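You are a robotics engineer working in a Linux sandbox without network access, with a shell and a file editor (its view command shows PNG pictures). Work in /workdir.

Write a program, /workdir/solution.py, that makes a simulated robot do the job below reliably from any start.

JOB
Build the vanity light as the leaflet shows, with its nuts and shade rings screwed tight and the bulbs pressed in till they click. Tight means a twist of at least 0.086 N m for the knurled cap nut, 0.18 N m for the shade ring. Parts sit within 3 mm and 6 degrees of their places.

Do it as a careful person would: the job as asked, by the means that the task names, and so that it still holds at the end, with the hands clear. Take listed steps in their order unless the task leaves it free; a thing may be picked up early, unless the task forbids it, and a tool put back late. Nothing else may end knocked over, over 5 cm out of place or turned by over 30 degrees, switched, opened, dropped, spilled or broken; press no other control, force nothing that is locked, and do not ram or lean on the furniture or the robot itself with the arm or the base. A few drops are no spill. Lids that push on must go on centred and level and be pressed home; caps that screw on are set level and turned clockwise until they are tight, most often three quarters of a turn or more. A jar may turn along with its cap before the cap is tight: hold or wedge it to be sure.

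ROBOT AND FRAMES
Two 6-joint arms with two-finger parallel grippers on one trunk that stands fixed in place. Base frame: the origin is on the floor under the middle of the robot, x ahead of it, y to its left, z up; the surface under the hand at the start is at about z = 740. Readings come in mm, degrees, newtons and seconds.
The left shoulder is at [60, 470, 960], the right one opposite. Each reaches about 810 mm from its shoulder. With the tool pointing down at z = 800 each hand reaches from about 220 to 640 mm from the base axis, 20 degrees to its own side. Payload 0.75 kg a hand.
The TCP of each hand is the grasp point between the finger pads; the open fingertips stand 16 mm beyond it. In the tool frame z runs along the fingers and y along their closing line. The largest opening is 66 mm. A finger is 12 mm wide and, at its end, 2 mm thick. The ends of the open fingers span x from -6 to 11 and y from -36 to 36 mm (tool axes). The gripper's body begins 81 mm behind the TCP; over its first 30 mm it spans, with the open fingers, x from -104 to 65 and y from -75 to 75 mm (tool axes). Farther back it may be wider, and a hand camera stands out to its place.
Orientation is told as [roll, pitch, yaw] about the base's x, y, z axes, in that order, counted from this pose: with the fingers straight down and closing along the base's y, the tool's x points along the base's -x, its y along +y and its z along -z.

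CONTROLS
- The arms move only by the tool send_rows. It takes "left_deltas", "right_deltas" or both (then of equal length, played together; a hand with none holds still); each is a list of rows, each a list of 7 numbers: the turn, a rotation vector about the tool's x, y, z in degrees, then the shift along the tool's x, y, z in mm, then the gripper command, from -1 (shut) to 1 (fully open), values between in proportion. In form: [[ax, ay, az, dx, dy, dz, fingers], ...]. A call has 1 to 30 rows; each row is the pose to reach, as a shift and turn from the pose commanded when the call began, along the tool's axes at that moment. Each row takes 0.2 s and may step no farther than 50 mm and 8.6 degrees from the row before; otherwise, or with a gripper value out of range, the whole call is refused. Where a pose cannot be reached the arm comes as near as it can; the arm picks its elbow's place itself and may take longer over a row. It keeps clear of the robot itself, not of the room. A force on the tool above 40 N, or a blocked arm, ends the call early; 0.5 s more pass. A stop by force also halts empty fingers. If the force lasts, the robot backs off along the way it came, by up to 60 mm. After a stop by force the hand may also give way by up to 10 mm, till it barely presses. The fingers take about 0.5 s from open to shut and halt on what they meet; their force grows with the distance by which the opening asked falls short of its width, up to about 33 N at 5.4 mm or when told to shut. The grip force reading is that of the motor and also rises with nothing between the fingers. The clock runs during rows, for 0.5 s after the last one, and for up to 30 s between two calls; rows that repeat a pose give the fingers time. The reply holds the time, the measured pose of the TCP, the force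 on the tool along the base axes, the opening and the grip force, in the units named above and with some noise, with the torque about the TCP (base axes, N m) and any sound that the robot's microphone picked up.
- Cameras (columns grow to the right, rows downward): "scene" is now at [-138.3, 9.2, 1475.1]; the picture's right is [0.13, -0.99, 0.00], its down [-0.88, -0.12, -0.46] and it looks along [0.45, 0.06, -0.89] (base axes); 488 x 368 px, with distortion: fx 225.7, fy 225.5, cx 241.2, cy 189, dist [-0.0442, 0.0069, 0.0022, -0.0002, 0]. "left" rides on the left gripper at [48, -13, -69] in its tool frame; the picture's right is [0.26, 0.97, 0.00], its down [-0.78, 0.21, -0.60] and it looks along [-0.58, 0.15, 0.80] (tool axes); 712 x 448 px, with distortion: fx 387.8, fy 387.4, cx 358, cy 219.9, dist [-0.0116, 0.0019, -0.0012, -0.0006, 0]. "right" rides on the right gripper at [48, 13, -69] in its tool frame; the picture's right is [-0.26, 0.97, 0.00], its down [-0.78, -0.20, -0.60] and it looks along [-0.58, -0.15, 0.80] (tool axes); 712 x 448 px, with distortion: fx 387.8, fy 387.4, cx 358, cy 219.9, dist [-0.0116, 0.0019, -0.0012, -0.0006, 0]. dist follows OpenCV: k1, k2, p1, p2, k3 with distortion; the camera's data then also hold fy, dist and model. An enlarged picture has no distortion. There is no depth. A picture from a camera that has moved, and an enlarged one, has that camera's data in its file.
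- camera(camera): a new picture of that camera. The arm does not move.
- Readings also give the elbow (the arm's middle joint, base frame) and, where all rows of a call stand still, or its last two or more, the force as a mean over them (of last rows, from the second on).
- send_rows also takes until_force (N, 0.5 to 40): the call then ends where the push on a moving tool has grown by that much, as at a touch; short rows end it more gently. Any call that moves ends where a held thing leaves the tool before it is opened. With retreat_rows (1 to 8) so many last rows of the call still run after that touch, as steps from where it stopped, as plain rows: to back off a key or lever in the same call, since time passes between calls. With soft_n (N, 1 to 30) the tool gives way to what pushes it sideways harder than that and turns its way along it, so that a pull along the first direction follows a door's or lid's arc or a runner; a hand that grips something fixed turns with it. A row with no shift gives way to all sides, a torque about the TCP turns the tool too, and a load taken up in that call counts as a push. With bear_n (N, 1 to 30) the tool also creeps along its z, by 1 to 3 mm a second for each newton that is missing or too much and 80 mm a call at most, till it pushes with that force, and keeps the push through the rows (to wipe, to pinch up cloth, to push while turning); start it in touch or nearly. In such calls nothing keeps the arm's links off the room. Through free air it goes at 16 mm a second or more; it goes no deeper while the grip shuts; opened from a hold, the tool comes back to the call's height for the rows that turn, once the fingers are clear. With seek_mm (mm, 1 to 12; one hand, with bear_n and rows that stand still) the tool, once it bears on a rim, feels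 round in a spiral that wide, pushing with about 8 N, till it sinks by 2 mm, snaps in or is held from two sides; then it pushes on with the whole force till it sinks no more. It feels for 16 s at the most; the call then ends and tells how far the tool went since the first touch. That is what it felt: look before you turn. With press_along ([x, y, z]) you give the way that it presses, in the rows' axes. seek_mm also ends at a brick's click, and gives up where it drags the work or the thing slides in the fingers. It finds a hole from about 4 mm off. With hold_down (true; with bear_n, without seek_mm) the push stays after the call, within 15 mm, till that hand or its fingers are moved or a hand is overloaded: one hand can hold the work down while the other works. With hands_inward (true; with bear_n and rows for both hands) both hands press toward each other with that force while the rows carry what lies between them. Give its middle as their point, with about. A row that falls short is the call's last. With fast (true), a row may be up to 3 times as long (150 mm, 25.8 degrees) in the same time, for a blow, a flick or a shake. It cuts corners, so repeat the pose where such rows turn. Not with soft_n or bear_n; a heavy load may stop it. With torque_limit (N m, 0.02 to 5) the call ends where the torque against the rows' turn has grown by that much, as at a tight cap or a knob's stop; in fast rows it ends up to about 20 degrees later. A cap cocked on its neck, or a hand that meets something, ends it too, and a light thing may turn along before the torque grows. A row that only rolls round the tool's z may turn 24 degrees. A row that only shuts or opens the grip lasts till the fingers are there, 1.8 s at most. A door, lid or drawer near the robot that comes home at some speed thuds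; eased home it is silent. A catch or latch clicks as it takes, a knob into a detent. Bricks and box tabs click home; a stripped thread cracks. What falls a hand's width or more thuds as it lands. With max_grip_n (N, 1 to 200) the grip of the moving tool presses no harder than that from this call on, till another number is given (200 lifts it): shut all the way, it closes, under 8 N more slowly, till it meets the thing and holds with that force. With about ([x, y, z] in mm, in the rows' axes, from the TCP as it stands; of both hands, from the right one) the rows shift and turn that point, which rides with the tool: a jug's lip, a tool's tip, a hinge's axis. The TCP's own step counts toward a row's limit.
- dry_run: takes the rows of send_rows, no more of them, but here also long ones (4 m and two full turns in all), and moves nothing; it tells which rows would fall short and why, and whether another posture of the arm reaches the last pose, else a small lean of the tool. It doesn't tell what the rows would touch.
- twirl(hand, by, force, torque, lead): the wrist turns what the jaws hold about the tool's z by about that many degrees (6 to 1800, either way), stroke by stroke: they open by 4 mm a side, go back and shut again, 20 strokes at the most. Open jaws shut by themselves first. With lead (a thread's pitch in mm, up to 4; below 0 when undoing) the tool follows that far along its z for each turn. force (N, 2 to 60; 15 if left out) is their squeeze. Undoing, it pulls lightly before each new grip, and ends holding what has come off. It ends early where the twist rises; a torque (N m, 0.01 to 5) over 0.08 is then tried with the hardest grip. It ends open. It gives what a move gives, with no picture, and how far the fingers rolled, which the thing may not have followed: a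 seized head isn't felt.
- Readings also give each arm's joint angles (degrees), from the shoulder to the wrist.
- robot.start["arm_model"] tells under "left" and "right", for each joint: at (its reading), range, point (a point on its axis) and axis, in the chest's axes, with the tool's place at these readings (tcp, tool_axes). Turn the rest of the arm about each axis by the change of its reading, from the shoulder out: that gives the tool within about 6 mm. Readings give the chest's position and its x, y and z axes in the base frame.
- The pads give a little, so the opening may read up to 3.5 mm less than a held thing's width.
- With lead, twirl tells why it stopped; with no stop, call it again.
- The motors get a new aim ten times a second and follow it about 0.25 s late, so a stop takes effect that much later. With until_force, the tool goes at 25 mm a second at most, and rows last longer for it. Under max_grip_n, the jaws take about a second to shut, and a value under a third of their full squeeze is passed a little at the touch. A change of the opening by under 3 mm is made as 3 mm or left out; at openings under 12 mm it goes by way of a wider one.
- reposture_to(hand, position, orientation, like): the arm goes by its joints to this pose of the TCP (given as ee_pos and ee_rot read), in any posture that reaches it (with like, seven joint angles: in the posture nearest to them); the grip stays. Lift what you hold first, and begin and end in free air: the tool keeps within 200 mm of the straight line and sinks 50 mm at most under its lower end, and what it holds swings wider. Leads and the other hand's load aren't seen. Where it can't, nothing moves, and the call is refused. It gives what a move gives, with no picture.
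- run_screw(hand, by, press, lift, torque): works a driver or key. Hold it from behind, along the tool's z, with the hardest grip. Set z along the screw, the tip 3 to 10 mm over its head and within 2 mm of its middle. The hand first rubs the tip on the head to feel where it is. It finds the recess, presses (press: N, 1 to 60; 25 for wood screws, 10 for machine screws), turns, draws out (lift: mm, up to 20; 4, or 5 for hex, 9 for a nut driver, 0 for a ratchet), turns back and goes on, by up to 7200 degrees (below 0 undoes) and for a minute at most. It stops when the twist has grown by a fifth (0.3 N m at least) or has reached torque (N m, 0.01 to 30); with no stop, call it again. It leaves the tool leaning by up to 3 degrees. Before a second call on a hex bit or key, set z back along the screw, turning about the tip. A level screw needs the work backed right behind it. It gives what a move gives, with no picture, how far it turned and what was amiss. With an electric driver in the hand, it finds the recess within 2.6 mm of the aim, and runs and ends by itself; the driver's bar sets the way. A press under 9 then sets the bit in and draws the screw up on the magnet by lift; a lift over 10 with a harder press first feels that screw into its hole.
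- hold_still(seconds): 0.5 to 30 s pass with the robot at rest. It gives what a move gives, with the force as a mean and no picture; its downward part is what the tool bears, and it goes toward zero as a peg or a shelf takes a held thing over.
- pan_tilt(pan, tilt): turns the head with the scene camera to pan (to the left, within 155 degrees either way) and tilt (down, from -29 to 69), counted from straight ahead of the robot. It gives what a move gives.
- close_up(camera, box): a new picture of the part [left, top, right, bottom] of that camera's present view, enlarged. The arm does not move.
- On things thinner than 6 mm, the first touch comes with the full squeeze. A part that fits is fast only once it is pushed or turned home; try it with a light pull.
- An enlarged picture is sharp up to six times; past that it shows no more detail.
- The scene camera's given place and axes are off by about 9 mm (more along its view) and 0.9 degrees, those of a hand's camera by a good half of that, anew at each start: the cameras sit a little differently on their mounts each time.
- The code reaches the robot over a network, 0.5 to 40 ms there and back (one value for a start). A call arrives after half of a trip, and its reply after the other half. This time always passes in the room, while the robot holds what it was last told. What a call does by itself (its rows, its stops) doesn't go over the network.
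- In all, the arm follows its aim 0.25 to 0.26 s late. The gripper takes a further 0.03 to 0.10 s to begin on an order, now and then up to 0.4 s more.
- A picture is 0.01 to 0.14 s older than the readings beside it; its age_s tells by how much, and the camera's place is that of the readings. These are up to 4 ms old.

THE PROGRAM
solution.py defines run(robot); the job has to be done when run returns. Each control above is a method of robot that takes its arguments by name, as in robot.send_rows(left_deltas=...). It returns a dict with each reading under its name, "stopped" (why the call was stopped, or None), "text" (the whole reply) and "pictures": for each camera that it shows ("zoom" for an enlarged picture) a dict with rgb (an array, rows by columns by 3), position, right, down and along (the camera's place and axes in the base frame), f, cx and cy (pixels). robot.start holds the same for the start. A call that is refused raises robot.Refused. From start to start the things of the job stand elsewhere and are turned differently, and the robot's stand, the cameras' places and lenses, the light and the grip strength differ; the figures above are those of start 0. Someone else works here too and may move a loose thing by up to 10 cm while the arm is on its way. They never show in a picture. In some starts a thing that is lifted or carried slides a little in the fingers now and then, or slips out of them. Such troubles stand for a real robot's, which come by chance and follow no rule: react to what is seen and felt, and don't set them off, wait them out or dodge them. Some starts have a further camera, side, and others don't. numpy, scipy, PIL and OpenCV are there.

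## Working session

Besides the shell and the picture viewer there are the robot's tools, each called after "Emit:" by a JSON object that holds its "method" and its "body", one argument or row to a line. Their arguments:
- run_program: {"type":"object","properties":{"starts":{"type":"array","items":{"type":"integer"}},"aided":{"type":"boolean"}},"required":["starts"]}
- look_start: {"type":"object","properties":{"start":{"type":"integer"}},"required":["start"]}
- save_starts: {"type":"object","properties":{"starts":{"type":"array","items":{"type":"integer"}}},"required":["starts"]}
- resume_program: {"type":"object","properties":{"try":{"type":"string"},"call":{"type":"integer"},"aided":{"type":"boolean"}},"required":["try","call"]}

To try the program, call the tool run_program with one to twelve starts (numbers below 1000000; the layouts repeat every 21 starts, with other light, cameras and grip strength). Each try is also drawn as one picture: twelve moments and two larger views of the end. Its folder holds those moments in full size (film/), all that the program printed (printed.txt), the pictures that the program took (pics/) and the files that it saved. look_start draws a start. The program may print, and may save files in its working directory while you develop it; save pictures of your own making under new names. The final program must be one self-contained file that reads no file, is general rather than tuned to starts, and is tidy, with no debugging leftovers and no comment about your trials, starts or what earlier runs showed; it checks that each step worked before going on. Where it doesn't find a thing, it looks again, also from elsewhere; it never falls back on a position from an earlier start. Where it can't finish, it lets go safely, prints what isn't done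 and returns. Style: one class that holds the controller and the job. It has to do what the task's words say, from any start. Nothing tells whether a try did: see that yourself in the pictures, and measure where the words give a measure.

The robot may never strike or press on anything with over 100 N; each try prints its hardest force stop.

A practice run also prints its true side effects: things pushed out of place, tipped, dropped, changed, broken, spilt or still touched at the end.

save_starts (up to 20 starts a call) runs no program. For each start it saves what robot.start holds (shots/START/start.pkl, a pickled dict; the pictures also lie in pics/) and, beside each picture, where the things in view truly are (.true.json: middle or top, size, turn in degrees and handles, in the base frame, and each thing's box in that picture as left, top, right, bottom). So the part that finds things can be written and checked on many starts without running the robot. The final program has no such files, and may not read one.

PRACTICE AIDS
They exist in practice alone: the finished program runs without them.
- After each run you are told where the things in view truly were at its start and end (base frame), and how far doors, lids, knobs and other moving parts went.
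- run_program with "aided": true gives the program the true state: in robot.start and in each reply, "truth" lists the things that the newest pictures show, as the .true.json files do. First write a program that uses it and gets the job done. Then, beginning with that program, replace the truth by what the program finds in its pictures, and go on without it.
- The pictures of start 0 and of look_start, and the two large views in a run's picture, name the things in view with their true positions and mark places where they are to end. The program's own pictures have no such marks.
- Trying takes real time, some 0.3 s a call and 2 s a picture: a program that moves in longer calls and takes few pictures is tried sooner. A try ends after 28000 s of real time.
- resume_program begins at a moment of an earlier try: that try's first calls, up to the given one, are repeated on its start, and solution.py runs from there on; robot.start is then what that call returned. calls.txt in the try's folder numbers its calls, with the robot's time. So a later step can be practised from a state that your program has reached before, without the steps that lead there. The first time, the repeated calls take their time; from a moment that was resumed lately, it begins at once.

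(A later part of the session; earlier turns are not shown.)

```bash
cd /workdir; ls -la; ls -la src old old/src_a; wc -l src/*; cat build.py
```

```text
total 164048
drwxr-xr-x  9 agent agent      4096 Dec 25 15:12 .
drwxr-xr-x 22 root  root       4096 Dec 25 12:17 ..
-rw-r--r--  1 agent agent       498 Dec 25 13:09 G.pkl
drwxr-xr-x  2 agent agent      4096 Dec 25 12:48 __pycache__
-rw-r--r--  1 agent agent     48152 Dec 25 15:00 alltruth.pkl
-rw-r--r--  1 agent agent      1053 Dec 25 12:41 an1.py
-rw-r--r--  1 agent agent       231 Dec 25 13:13 an10.py
-rw-r--r--  1 agent agent      1140 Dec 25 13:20 an11.py
-rw-r--r--  1 agent agent       841 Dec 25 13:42 an12.py
-rw-r--r--  1 agent agent       764 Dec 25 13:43 an13.py
-rw-r--r--  1 agent agent      1425 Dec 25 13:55 an14.py
-rw-r--r--  1 agent agent      2015 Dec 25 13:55 an15.py
-rw-r--r--  1 agent agent      2430 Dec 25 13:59 an15b.py
-rw-r--r--  1 agent agent      1124 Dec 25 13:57 an16.py
-rw-r--r--  1 agent agent      2995 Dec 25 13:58 an17.py
-rw-r--r--  1 agent agent      1255 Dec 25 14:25 an18.py
-rw-r--r--  1 agent agent      1098 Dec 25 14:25 an19.py
-rw-r--r--  1 agent agent      1729 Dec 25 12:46 an2.py
-rw-r--r--  1 agent agent       723 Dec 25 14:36 an20.py
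-rw-r--r--  1 agent agent      1360 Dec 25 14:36 an21.py
-rw-r--r--  1 agent agent      1354 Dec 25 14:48 an22.py
-rw-r--r--  1 agent agent       735 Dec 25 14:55 an23.py
-rw-r--r--  1 agent agent      1242 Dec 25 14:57 an24.py
-rw-r--r--  1 agent agent      1099 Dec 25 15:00 an25.py
-rw-r--r--  1 agent agent       780 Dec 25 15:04 an26.py
-rw-r--r--  1 agent agent       710 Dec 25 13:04 an3.py
-rw-r--r--  1 agent agent       499 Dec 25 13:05 an4.py
-rw-r--r--  1 agent agent      2977 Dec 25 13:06 an5.py
-rw-r--r--  1 agent agent      1334 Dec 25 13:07 an6.py
-rw-r--r--  1 agent agent      1593 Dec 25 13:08 an7.py
-rw-r--r--  1 agent agent      1020 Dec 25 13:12 an8.py
-rw-r--r--  1 agent agent      2963 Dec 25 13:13 an9.py
-rw-r--r--  1 agent agent       402 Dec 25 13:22 build.py
-rw-r--r--  1 agent agent      4099 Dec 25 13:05 dev.py
-rw-r--r--  1 agent agent      5161 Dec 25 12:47 exp1.py
-rw-r--r--  1 agent agent      3395 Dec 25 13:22 exp2.py
-rw-r--r--  1 agent agent       596 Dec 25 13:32 exp3.py
-rw-r--r--  1 agent agent      7004 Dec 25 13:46 exp4.py
-rw-r--r--  1 agent agent      9917 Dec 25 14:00 exp5.py
-rw-r--r--  1 agent agent      1650 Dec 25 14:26 exp6.py
-rw-r--r--  1 agent agent     10457 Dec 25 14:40 exp7.py
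-rw-r--r--  1 agent agent     10882 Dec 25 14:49 exp8.py
-rw-r--r--  1 agent agent      1421 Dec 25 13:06 fingers.pkl
-rw-r--r--  1 agent agent     55209 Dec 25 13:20 fric.pkl
-rw-r--r--  1 agent agent      2330 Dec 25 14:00 harness.py
-rw-r--r--  1 agent agent      1152 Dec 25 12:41 kin.py
-rw-r--r--  1 agent agent     33388 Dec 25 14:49 lib.py
-rw-r--r--  1 agent agent   2721366 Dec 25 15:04 m1.png
-rw-r--r--  1 agent agent   1323163 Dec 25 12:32 m2.png
-rw-r--r--  1 agent agent   1705424 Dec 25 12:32 m3.png
-rw-r--r--  1 agent agent      2367 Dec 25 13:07 models.py
-rw-r--r--  1 agent agent       668 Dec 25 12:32 mont.py
drwxr-xr-x  3 agent agent      4096 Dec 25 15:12 old
drwxr-xr-x  2 agent agent      4096 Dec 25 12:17 pics
-rw-r--r--  1 agent agent 161279527 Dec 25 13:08 poses.pkl
-rw-r--r--  1 agent agent    484207 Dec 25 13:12 poses2.pkl
-rw-r--r--  1 agent agent      2994 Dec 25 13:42 rp.py
drwxr-xr-x 39 agent agent      4096 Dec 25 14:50 runs
drwxr-xr-x 22 agent agent      4096 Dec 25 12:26 shots
-rw-r--r--  1 agent agent     46604 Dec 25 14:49 solution.py
drwxr-xr-x  3 agent agent      4096 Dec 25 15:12 src
drwxr-xr-x  3 agent agent      4096 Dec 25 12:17 start0
-rw-r--r--  1 agent agent       609 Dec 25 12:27 truths.py
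old:
total 48
drwxr-xr-x 3 agent agent  4096 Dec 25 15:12 .
drwxr-xr-x 9 agent agent  4096 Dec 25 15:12 ..
-rw-r--r-- 1 agent agent 33388 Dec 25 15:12 lib_a.py
drwxr-xr-x 3 agent agent  4096 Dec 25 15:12 src_a

old/src_a:
total 48
drwxr-xr-x 3 agent agent  4096 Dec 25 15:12 .
drwxr-xr-x 3 agent agent  4096 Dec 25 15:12 ..
drwxr-xr-x 2 agent agent  4096 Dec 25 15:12 __pycache__
-rw-r--r-- 1 agent agent  3876 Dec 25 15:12 arms.py
-rw-r--r-- 1 agent agent 11829 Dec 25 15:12 job.py
-rw-r--r-- 1 agent agent  1771 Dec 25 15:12 things.py
-rw-r--r-- 1 agent agent 15912 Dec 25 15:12 vision.py

src:
total 72
drwxr-xr-x 3 agent agent  4096 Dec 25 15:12 .
drwxr-xr-x 9 agent agent  4096 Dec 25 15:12 ..
drwxr-xr-x 2 agent agent  4096 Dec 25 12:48 __pycache__
-rw-r--r-- 1 agent agent  5265 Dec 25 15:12 arms.py
-rw-r--r-- 1 agent agent 12118 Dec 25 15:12 job.py
-rw-r--r-- 1 agent agent  5816 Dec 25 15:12 look.py
-rw-r--r-- 1 agent agent  7312 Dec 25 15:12 plan.py
-rw-r--r-- 1 agent agent  5943 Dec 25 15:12 things.py
-rw-r--r-- 1 agent agent 15940 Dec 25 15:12 vision.py
      0 src/__pycache__
    110 src/arms.py
    219 src/job.py
     96 src/look.py
    107 src/plan.py
    101 src/things.py
    360 src/vision.py
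    993 total
"""python3 build.py [dev files...]: concatenates the parts into solution.py (and lib.py without dev parts)"""
import sys
parts=['vision','arms','things','job']
s=''.join(open(f'/workdir/src/{p}.py').read().rstrip('\n')+'\n' for p in parts)
open('/workdir/lib.py','w').write(s)
if sys.argv[1:]!=['lib']:
    open('/workdir/solution.py','w').write(s+''.join('\n\n'+open(f).read() for f in sys.argv[1:]))
```

```bash
cd /workdir; cat src/vision.py src/arms.py
```

```text
import math
from types import SimpleNamespace as Record

import cv2
import numpy as np
from scipy.spatial import ConvexHull
from scipy.spatial.transform import Rotation

UP = np.array([0.0, 0.0, 1.0])


# ---------------------------------------------------------------- poses (4 x 4, mm and radians)

def unit(v):
    v = np.asarray(v, float)
    return v / np.maximum(np.linalg.norm(v, axis=-1, keepdims=True), 1e-12)


def turn(rotvec):
    return cv2.Rodrigues(np.asarray(rotvec, float))[0]


def rotvec(R):
    return Rotation.from_matrix(R[:3, :3]).as_rotvec()


def pose(position=(0, 0, 0), R=None):
    T = np.eye(4)
    T[:3, 3] = position
    if R is not None:
        T[:3, :3] = R[:3, :3]
    return T


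def inverse(T):
    return pose(-T[:3, :3].T @ T[:3, 3], T[:3, :3].T)


def carry(T, points):
    return np.asarray(points, float) @ T[:3, :3].T + T[:3, 3]


def shifted(T, by):
    return pose(T[:3, 3] + by, T)


def swing(a, b):
    """The smallest rotation that takes direction a to direction b."""
    a, b = unit(a), unit(b)
    axis = np.cross(a, b)
    if np.linalg.norm(axis) < 1e-9 and a @ b < 0:
        axis = np.cross(a, np.eye(3)[np.argmin(abs(a))])
        return turn(unit(axis) * math.pi)
    return turn(unit(axis) * math.atan2(np.linalg.norm(axis), a @ b))


def degrees_between(a, b):
    return math.degrees(math.acos(np.clip(unit(a) @ unit(b), -1, 1)))


def difference(A, B):
    """Shift and rotation vector from pose B to pose A, in their common frame."""
    return np.r_[A[:3, 3] - B[:3, 3], rotvec(A[:3, :3] @ B[:3, :3].T)]


def moved(T, step):
    """The inverse of difference: T shifted, and turned about its own origin."""
    return pose(T[:3, 3] + step[:3], turn(step[3:]) @ T[:3, :3])


def lever(arm):
    """Takes a shift and turn at one point to the shift and turn at another, arm away from it."""
    B = np.eye(6)
    B[:3, 3:] = np.cross(np.eye(3), arm).T
    return B


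def too_long(rows):
    """Whether any of these rows steps farther than a plain row may."""
    rows = np.vstack([np.zeros(7), rows])
    turns = Rotation.from_rotvec(rows[:, :3], degrees=True)
    return (np.linalg.norm(np.diff(rows[:, 3:6], axis=0), axis=1).max() > 49.5
            or np.degrees((turns[:-1].inv() * turns[1:]).magnitude()).max() > 8.5)


# ---------------------------------------------------------------- shapes

def lathe(profile, rims, walls):
    """A solid of revolution about z. The profile (r, z) runs anticlockwise; rims lists the corners
    that show as edges, walls the segments whose outline shows."""
    P = np.array(profile, float)
    D = np.roll(P, -1, 0) - P
    N = unit(np.c_[D[:, 1], -D[:, 0]])
    return Record(kind="lathe", P=P, D=D, N=N, rims=list(rims), walls=list(walls),
                  middle=np.array([0, 0, (P[:, 1].min() + P[:, 1].max()) / 2]),
                  size=math.hypot(P[:, 0].max(), np.ptp(P[:, 1]) / 2))


def block(length, width, low, high, holes=(), feet=True):
    """A box along y, with round holes (y, radius) in its top."""
    x, y = width / 2, length / 2
    ring = [(-x, -y), (x, -y), (x, y), (-x, y)]
    lines = []
    for a, b in zip(ring, ring[1:] + ring[:1]):
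        lines += [((*a, high), (*b, high)), ((*a, low), (*a, high))]
        if feet:
            lines.append(((*a, low), (*b, low)))
    return Record(kind="block", lines=np.array(lines, float), holes=list(holes), top=high,
                  normals=np.r_[np.eye(3), -np.eye(3)], offsets=np.array([x, y, high, x, y, -low]),
                  middle=np.array([0, 0, (low + high) / 2]), size=math.hypot(x, y, (high - low) / 2))


def hull(corners, lines=()):
    """A convex solid; lines are the pairs of corners whose edge shows."""
    corners = np.array(corners, float)
    faces = np.unique(ConvexHull(corners).equations.round(6), axis=0)
    middle = (corners.min(0) + corners.max(0)) / 2
    return Record(kind="block", lines=corners[np.array(lines, int).reshape(-1, 2)], holes=[], normals=faces[:, :3],
                  offsets=-faces[:, 3], middle=middle, size=np.linalg.norm(corners - middle, axis=1).max())


def circle(radius, step):
    a = np.linspace(0, 2 * math.pi, int(np.clip(2 * math.pi * radius / step, 12, 120)), endpoint=False)
    return np.c_[np.cos(a), np.sin(a), 0 * a], np.c_[-np.sin(a), np.cos(a), 0 * a]


def outline(shape, eye, step):
    """Points on a shape's edges as seen from eye: places, tangents and the way out of the solid."""
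    found = []
    if shape.kind == "block":
        for a, b in shape.lines:
            n = max(int(np.linalg.norm(b - a) / (1.5 * step)), 1)
            X = a + (b - a) * ((np.arange(n) + 0.5) / n)[:, None]
            found.append((X, np.tile(unit(b - a), (n, 1)), 0 * X))
        for y, radius in shape.holes:
            out, along = circle(radius, step)
            found.append((out * radius + [0, y, shape.top], along, 0 * out))
    else:
        for i in shape.rims:
            (r, z), n = shape.P[i], unit(shape.N[i] + shape.N[i - 1])
            out, along = circle(r, step)
            found.append((out * r + [0, 0, z], along, out * n[0] + UP * n[1]))
        reach, bearing = math.hypot(eye[0], eye[1]), math.atan2(eye[1], eye[0])
        for i in shape.walls:
            n = max(int(round(np.linalg.norm(shape.D[i]) / step)), 1)
            r, z = (shape.P[i] + shape.D[i] * ((np.arange(n) + 0.5) / n)[:, None]).T
            nr, nz = shape.N[i]
            c = (nr * r - nz * (eye[2] - z)) / (nr * reach + 1e-9)
            r, z, c = (v[abs(c) < 0.97] for v in (r, z, c))
            for side in (1, -1):
                a = bearing + side * np.arccos(c)
                out = np.c_[np.cos(a), np.sin(a), 0 * a]
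                X, N = out * r[:, None] + UP * z[:, None], out * nr + UP * nz
                found.append((X, unit(np.cross(N, eye - X)), N))
    return [np.concatenate(v) for v in zip(*found)] if found else [np.zeros((0, 3))] * 3


def hides(shape, points, eye):
    """Which points the shape hides from eye (all in the shape's frame)."""
    hidden = np.zeros(len(points), bool)
    rays = unit(eye - points)
    to = shape.middle - points
    along = np.maximum((to * rays).sum(1), 0)
    near = np.linalg.norm(to - rays * along[:, None], axis=1) < shape.size + 1
    X, V = points[near], rays[near]
    if shape.kind == "block":
        rate = V @ shape.normals.T
        t = (shape.offsets - 0.3 - X @ shape.normals.T) / np.where(abs(rate) < 1e-9, 1e-9, rate)
        hidden[near] = np.where(rate < 0, t, 0).max(1, initial=0) < np.where(rate >= 0, t, 1e9).min(1, initial=1e9)
        return hidden
    r0, z0 = shape.P.T
    dr, dz = shape.D.T
    dz = np.where(abs(dz) < 1e-3, 1e-3, dz)
    s0, s1 = (X[:, 2:] - z0) / dz, V[:, 2:] / dz
    p, q = r0 + dr * s0, dr * s1
    a = (V[:, :2] ** 2).sum(1)[:, None] - q * q
    b = (X[:, :2] * V[:, :2]).sum(1)[:, None] - p * q
    root = b * b - a * ((X[:, :2] ** 2).sum(1)[:, None] - p * p)
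    for sign in (1, -1):
        t = (sign * np.sqrt(abs(root)) - b) / np.where(abs(a) < 1e-12, 1e-12, a)
        s = s0 + s1 * t
        hidden[near] |= ((root > 0) & (t > 0) & (s >= 0) & (s <= 1)).any(1)
    return hidden


# ---------------------------------------------------------------- pictures

def smoothed(rgb):
    return cv2.GaussianBlur(np.log(rgb.astype(np.float32) + 25), (0, 0), 0.8)


def view_of(picture):
    """A picture made ready for edge finding. T is the camera's pose: x right, y down, z along."""
    u, _, vt = np.linalg.svd(np.array([picture[k] for k in ("right", "down", "along")], float).T)
    rgb = np.asarray(picture["rgb"])
    return Record(T=pose(picture["position"], u @ vt), rgb=rgb, image=smoothed(rgb), size=np.array(rgb.shape[1::-1]),
                  f=np.array([picture["f"], picture.get("fy", picture["f"])], float),
                  c=np.array([picture["cx"], picture["cy"]], float),
                  dist=np.array(picture.get("dist", np.zeros(5)), float))


def pixels(view, X):
    """Where points given in the camera's frame show in the picture."""
    depth = np.maximum(X[..., 2], 1e-3)
    x, y = np.clip(X[..., 0] / depth, -2, 2), np.clip(X[..., 1] / depth, -2, 2)
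    k1, k2, p1, p2, k3 = view.dist
    s = x * x + y * y
    k = 1 + s * (k1 + s * (k2 + s * k3))
    return np.stack([x * k + 2 * p1 * x * y + p2 * (s + 2 * x * x),
                     y * k + 2 * p2 * x * y + p1 * (s + 2 * y * y)], -1) * view.f + view.c


def project(view, X):
    return pixels(view, carry(inverse(view.T), X))


def on_level(view, uv, z):
    """Where the rays through pixels meet the level z."""
    K = np.array([[view.f[0], 0, view.c[0]], [0, view.f[1], view.c[1]], [0, 0, 1]])
    xy = cv2.undistortPoints(np.asarray(uv, float).reshape(-1, 1, 2), K, view.dist)[:, 0]
    rays = np.c_[xy, np.ones(len(xy))] @ view.T[:3, :3].T
    return (view.T[:3, 3] + rays * ((z - view.T[2, 3]) / rays[:, 2:])).reshape(np.shape(uv)[:-1] + (3,))


def sample(image, uv):
    uv = np.asarray(uv, np.float32)
    flat = uv.reshape(-1, uv.shape[-2], 2)
    values = [cv2.remap(image, part, None, cv2.INTER_LINEAR, borderMode=cv2.BORDER_REPLICATE)
              for part in np.array_split(flat, len(flat) // 30000 + 1)]
    return np.concatenate(values).reshape(uv.shape[:-1] + image.shape[2:])


def edges_of(view, solids, screens=(), spacing=5.0):
    """The visible edge points of solids, a list of (shape, pose), with their pixels and normals there."""
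    eye, found = view.T[:3, 3], []
    for shape, T in solids:
        own = carry(inverse(T), eye)
        distance = max(np.linalg.norm(own - shape.middle) - 0.5 * min(shape.size, 100), 40)
        X, along, out = outline(shape, own, spacing * distance / view.f[0])
        found.append((carry(T, X), along @ T[:3, :3].T, out @ T[:3, :3].T))
    X, along, out = (np.concatenate(v) for v in zip(*found))
    C = carry(inverse(view.T), X)
    uv = pixels(view, C)
    keep = (C[:, 2] > 20) & (uv > 4).all(1) & (uv < view.size - 5).all(1)
    for shape, T in list(solids) + list(screens):
        back = inverse(T)
        keep[keep] = ~hides(shape, carry(back, (X + 0.4 * out)[keep]), carry(back, eye))
    X, uv = X[keep], uv[keep]
    tangent = unit(project(view, X + 0.1 * along[keep]) - uv)
    return Record(X=X, uv=uv, normal=np.c_[-tangent[:, 1], tangent[:, 0]], tangent=tangent)


def edge_strength(view, edges, reach):
    """The picture's contrast across each edge point, at each whole pixel up to reach to both sides."""
    steps = np.arange(-reach - 1, reach + 2)[None, :, None]
    line = edges.uv[:, None] + steps * edges.normal[:, None]
    colour = sum(sample(view.image, line + k * edges.tangent[:, None]) for k in (-1.5, 0, 1.5)) / 3
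    return np.sqrt((((colour[:, 2:] - colour[:, :-2]) / 2) ** 2).mean(-1))


def edge_peaks(view, edges, reach):
    """For each edge point, the offsets (pixels) of the picture's edges near it and their worth (0 to 1)."""
    s = edge_strength(view, edges, reach + 1)
    left, mid, right = s[:, :-2], s[:, 1:-1], s[:, 2:]
    offset = np.arange(-reach, reach + 1) + np.clip((right - left) / (2 * np.maximum(2 * mid - left - right, 1e-9)), -0.5, 0.5)
    worth = mid ** 2 / (mid ** 2 + 0.025 ** 2) * ((mid >= left) & (mid > right) & (mid > 0.008))
    return offset, worth


def normal_rows(view, edges, origin):
    """How each edge point moves across its edge (pixels) as its body shifts, or turns about origin."""
    C = carry(inverse(view.T), edges.X)
    n = edges.normal * view.f
    g = np.c_[n, -(n * C[:, :2]).sum(1) / C[:, 2]] / C[:, 2:] @ view.T[:3, :3].T
    return np.c_[g, np.cross(edges.X - origin, g)]


def fit_body(views, solids, T, spread, screens=(), reaches=(10, 6, 3, 2), prior=None, spacing=5.0):
    """Moves a body (solids posed in its frame, now at T) till its edges lie on those of the pictures.
    spread is the 6 x 6 covariance of the prior pose, in the terms of difference()."""
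    prior = T if prior is None else prior
    stiffness = np.linalg.inv(spread)
    result = Record(T=T, score=0.0, count=0, information=np.zeros((6, 6)))
    for reach in reaches:
        rows, offsets, worths = [], [], []
        for view in views:
            edges = edges_of(view, [(s, T @ P) for s, P in solids], list(screens) + getattr(view, "screens", []), spacing)
            if len(edges.X):
                offset, worth = edge_peaks(view, edges, reach + 2)
                rows.append(normal_rows(view, edges, T[:3, 3]))
                offsets.append(offset)
                worths.append(worth)
        if sum(map(len, rows)) < 8:
            return Record(T=T, score=0.0, count=0, information=np.zeros((6, 6)))
        J, offset, worth = np.concatenate(rows), np.concatenate(offsets), np.concatenate(worths)
        known, step = difference(T, prior), np.zeros(6)
        for width in np.geomspace(reach * 0.6, max(reach * 0.25, 0.7), 5):
            miss = offset - (J @ step)[:, None]
            vote = worth * np.exp(-0.5 * (miss / width) ** 2)
            total = vote.sum(1)
            target = (vote * offset).sum(1) / np.maximum(total, 1e-9)
            weight = total / (total + 0.15) * np.minimum(total + 0.2, 1) / (2.0 * max(width, 1))
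            information = J.T @ (J * weight[:, None])
            step = np.linalg.solve(information + stiffness, J.T @ (weight * target) - stiffness @ known)
        T = moved(T, step)
        miss = offset - (J @ step)[:, None]
        result = Record(T=T, score=float((worth * np.exp(-0.5 * (miss / 1.0) ** 2)).max(1).mean()), count=len(J),
                        information=information)
    return result


def spread_of(shift, degrees):
    return np.diag(np.r_[np.broadcast_to(shift, 3), np.radians(np.broadcast_to(degrees, 3))] ** 2)


def edge_maps(image, slack):
    """For each of eight directions, how clearly an edge with that normal passes within slack pixels."""
    gx, gy = (cv2.Sobel(image, cv2.CV_32F, i, 1 - i, ksize=3, scale=1 / 8) for i in (1, 0))
    xx, xy, yy = ((a * b).mean(-1) for a, b in ((gx, gx), (gx, gy), (gy, gy)))
    total, maps = xx + yy + 1e-9, []
    disc = cv2.getStructuringElement(cv2.MORPH_ELLIPSE, (2 * slack + 1,) * 2)
    for a in np.arange(8) * math.pi / 8:
        c, s = np.float32(math.cos(a)), np.float32(math.sin(a))
        across = c * c * xx + 2 * c * s * xy + s * s * yy
        clear = across / (across + np.float32(0.03 ** 2)) * (across / total) ** 4
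        maps.append(cv2.GaussianBlur(cv2.dilate(clear, disc), (0, 0), 0.5 + 0.5 * slack))
    return np.array(maps)


def direction_bins(normals):
    return np.round(np.arctan2(normals[:, 1], normals[:, 0]) / (math.pi / 8)).astype(int) % 8


def best_places(score, count, apart, least=0.0):
    """The (row, column) of the highest peaks of a score map."""
    score, found = score.copy(), []
    for _ in range(count):
        row, column = np.unravel_index(np.argmax(score), score.shape)
        if score[row, column] <= least:
            break
        found.append((row, column))
        score[max(row - apart, 0):row + apart + 1, max(column - apart, 0):column + apart + 1] = -1
    return found


def scored_shifts(view, edges, radius, count):
    """The shifts in the picture, up to radius pixels, under which the edge points fit it best, with their scores."""
    if not hasattr(view, "maps"):
        view.maps = edge_maps(cv2.resize(view.image, None, fx=0.5, fy=0.5, interpolation=cv2.INTER_AREA), 1)
    r = int(radius / 2) + 1
    maps = np.pad(view.maps, ((0, 0), (r + 1, r + 1), (r + 1, r + 1)), constant_values=0.25)
    score = np.zeros((2 * r + 1,) * 2, np.float32)
    for k, (u, v) in zip(direction_bins(edges.normal), np.round(edges.uv / 2 + 0.75).astype(int)):
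        score += maps[k, v:v + 2 * r + 1, u:u + 2 * r + 1]
    return [(score[row, column] / len(edges.uv), 2.0 * np.array([column - r, row - r]))
            for row, column in best_places(score, count, 4)]


def best_shifts(view, edges, radius, count):
    return [shift for _, shift in scored_shifts(view, edges, radius, count)]


# ---------------------------------------------------------------- the arms

DOWN = np.diag([-1.0, 1.0, -1.0])
UPPER_ARM, ELBOW_OFFSET, FOREARM, HAND = 300.0, 60.0, 300.0, 199.7
LIMITS = np.radians([[-170, -100, 8, -120, 18, -170], [170, 68.5, 165, 120, 122, 170]])
REACH = 597.0
LEAST_STEP = np.radians([0.05, 0.15, 0.15, 0.05, 0.05, 0.1])
OPENING, FINGERTIP = 66.0, 16.0
# What is unknown about an arm: its joints' zeros, the place of its foot, and that of its fingers.
ARM_SPREAD = np.r_[np.radians([1.0, 1.0, 1.0, 2.5, 2.0, 2.0]), [5, 3, 1], np.radians([0.25] * 3),
                   [0.7, 0.4, 0.8], np.radians([0.3] * 3)]


def spins(axis, angles):
    """Rotations about x, y or z (0, 1, 2), for one angle or many."""
    i, j = (axis + 1) % 3, (axis + 2) % 3
    R = np.zeros(np.shape(angles) + (3, 3))
    R[..., axis, axis] = 1
    R[..., i, i] = R[..., j, j] = np.cos(angles)
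    R[..., j, i] = np.sin(angles)
    R[..., i, j] = -R[..., j, i]
    return R


def forward(q):
    """The tool's pose, counted from the shoulder, for one set of joint angles or many."""
    upper = spins(2, q[..., 0]) @ spins(1, q[..., 1])
    fore = upper @ spins(1, q[..., 2])
    T = np.tile(np.eye(4), q.shape[:-1] + (1, 1))
    T[..., :3, :3] = fore @ spins(2, q[..., 3]) @ spins(1, q[..., 4]) @ spins(2, q[..., 5])
    T[..., :3, 3] = upper @ [ELBOW_OFFSET, 0, UPPER_ARM] + FOREARM * fore[..., 2] + HAND * T[..., :3, 2]
    return T


def jacobian(q):
    """How the tool shifts and turns with each joint."""
    frames, R = [], np.eye(3)
    for axis, angle in zip((2, 1, 1, 2, 1, 2), q):
        R = R @ spins(axis, angle)
        frames.append(R)
    elbow = frames[1] @ [ELBOW_OFFSET, 0, UPPER_ARM]
    wrist = elbow + frames[2][:, 2] * FOREARM
    axes = np.array([frame[:, axis] for frame, axis in zip(frames, (2, 1, 1, 2, 1, 2))])
    levers = wrist + R[:, 2] * HAND - np.array([0 * wrist, 0 * wrist, elbow, wrist, wrist, wrist])
    return np.vstack([np.cross(axes, levers).T, axes.T])


def backward(T):
    """The joint angles for one tool pose or many, and the wrist's distance from the shoulder."""
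    wrist = T[..., :3, 3] - HAND * T[..., :3, 2]
    distance = np.linalg.norm(wrist, axis=-1)
    upper, lean = math.hypot(UPPER_ARM, ELBOW_OFFSET), math.atan2(ELBOW_OFFSET, UPPER_ARM)
    bend = np.arccos(np.clip((distance ** 2 - upper ** 2 - FOREARM ** 2) / (2 * upper * FOREARM), -1, 0.995))
    waist = np.arctan2(wrist[..., 1], wrist[..., 0])
    shoulder = np.arccos(wrist[..., 2] / distance) - np.arctan2(FOREARM * np.sin(bend), upper + FOREARM * np.cos(bend))
    R = np.swapaxes(spins(2, waist) @ spins(1, shoulder + bend), -1, -2) @ T[..., :3, :3]
    return np.stack([waist, shoulder - lean, bend + lean, np.arctan2(R[..., 1, 2], R[..., 0, 2]),
                     np.arccos(np.clip(R[..., 2, 2], -1, 1)), np.arctan2(R[..., 2, 1], -R[..., 2, 0])], -1), distance


def friction(q):
    """How far each joint's command leads it while it turns down (first row) or up (second row)."""
    reach = np.hypot(*forward(q)[:2, 3]) / 460
    return np.radians([[-0.17, -0.25 - 2.2 * reach, -0.8, -0.2, -0.35, -0.25], [0.17, -0.35 * reach, 0.2, 0.2, 0.28, 0.25]])


def camera_mount(side):
    """The hand camera's pose in the tool's frame, as drawn."""
    along = unit([-0.5777, 0.153 * side, 0.8018])
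    right = unit(np.cross(along, UP))
    return pose([48, -13 * side, -69], np.c_[right, np.cross(along, right), along])


def fingers(gap, grown=0.0):
    """The ends of both fingers as solids in the tool's frame."""
    solids = []
    for side in (-1, 1):
        corners = [(x + grown * np.sign(x - 4), side * (gap / 2 + y), z)
                   for z, xs, ys in ((16.0 + grown, (9.2, -0.8), (-grown, 1.65 + grown)),
                                     (-29.0, (18.2, -16.5), (4.4 - grown, 21.6 + grown))) for y in ys for x in xs]
        solids.append(hull(corners, [(0, 1), (2, 6), (1, 5), (0, 4), (0, 2)]))
    return solids


def finger_screens(gap):
    """Solids that cover all of the fingers that the hand's camera sees."""
    roots = [hull([(x, side * (gap / 2 + y), z) for y in (3.5, 26)
                   for x, z in ((19, -29), (-18, -29), (32, -45), (32, -70), (-33, -70))]) for side in (-1, 1)]
    return fingers(gap, 0.8) + roots


def finger_points(gap):
    """Points along the edges of both fingers, in the tool's frame."""
    tip, knuckle, root = ([(x, gap / 2 + y, z) for x in xs for y in ys] for xs, ys, z in (
        ((-0.8, 9.2), (0, 1.65), 16), ((-16.5, 18.2), (4.4, 21.6), -29), ((-33, 32), (4.4, 26), -70)))
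    points = np.r_[np.linspace(tip, knuckle, 6), np.linspace(knuckle, root, 3)[1:]].reshape(-1, 3)
    return np.r_[points, points * [1, -1, 1]]


def box_points(xs, ys, zs, step):
    """A grid of points that fills a box."""
    spans = [np.linspace(low, high, math.ceil((high - low) / step) + 1) for low, high in (xs, ys, zs)]
    return np.stack(np.meshgrid(*spans, indexing="ij"), -1).reshape(-1, 3)


# The finger rail, the camera, the motor's housing and the wrist.
BODY = np.r_[box_points((-22, 22), (-75, 75), (-106, -81), 25), box_points((38, 63), (-24, 24), (-113, -63), 25),
             box_points((-104, -54), (-25, 25), (-148, -98), 25), box_points((-35, 35), (-35, 35), (-200, -130), 35)]
```

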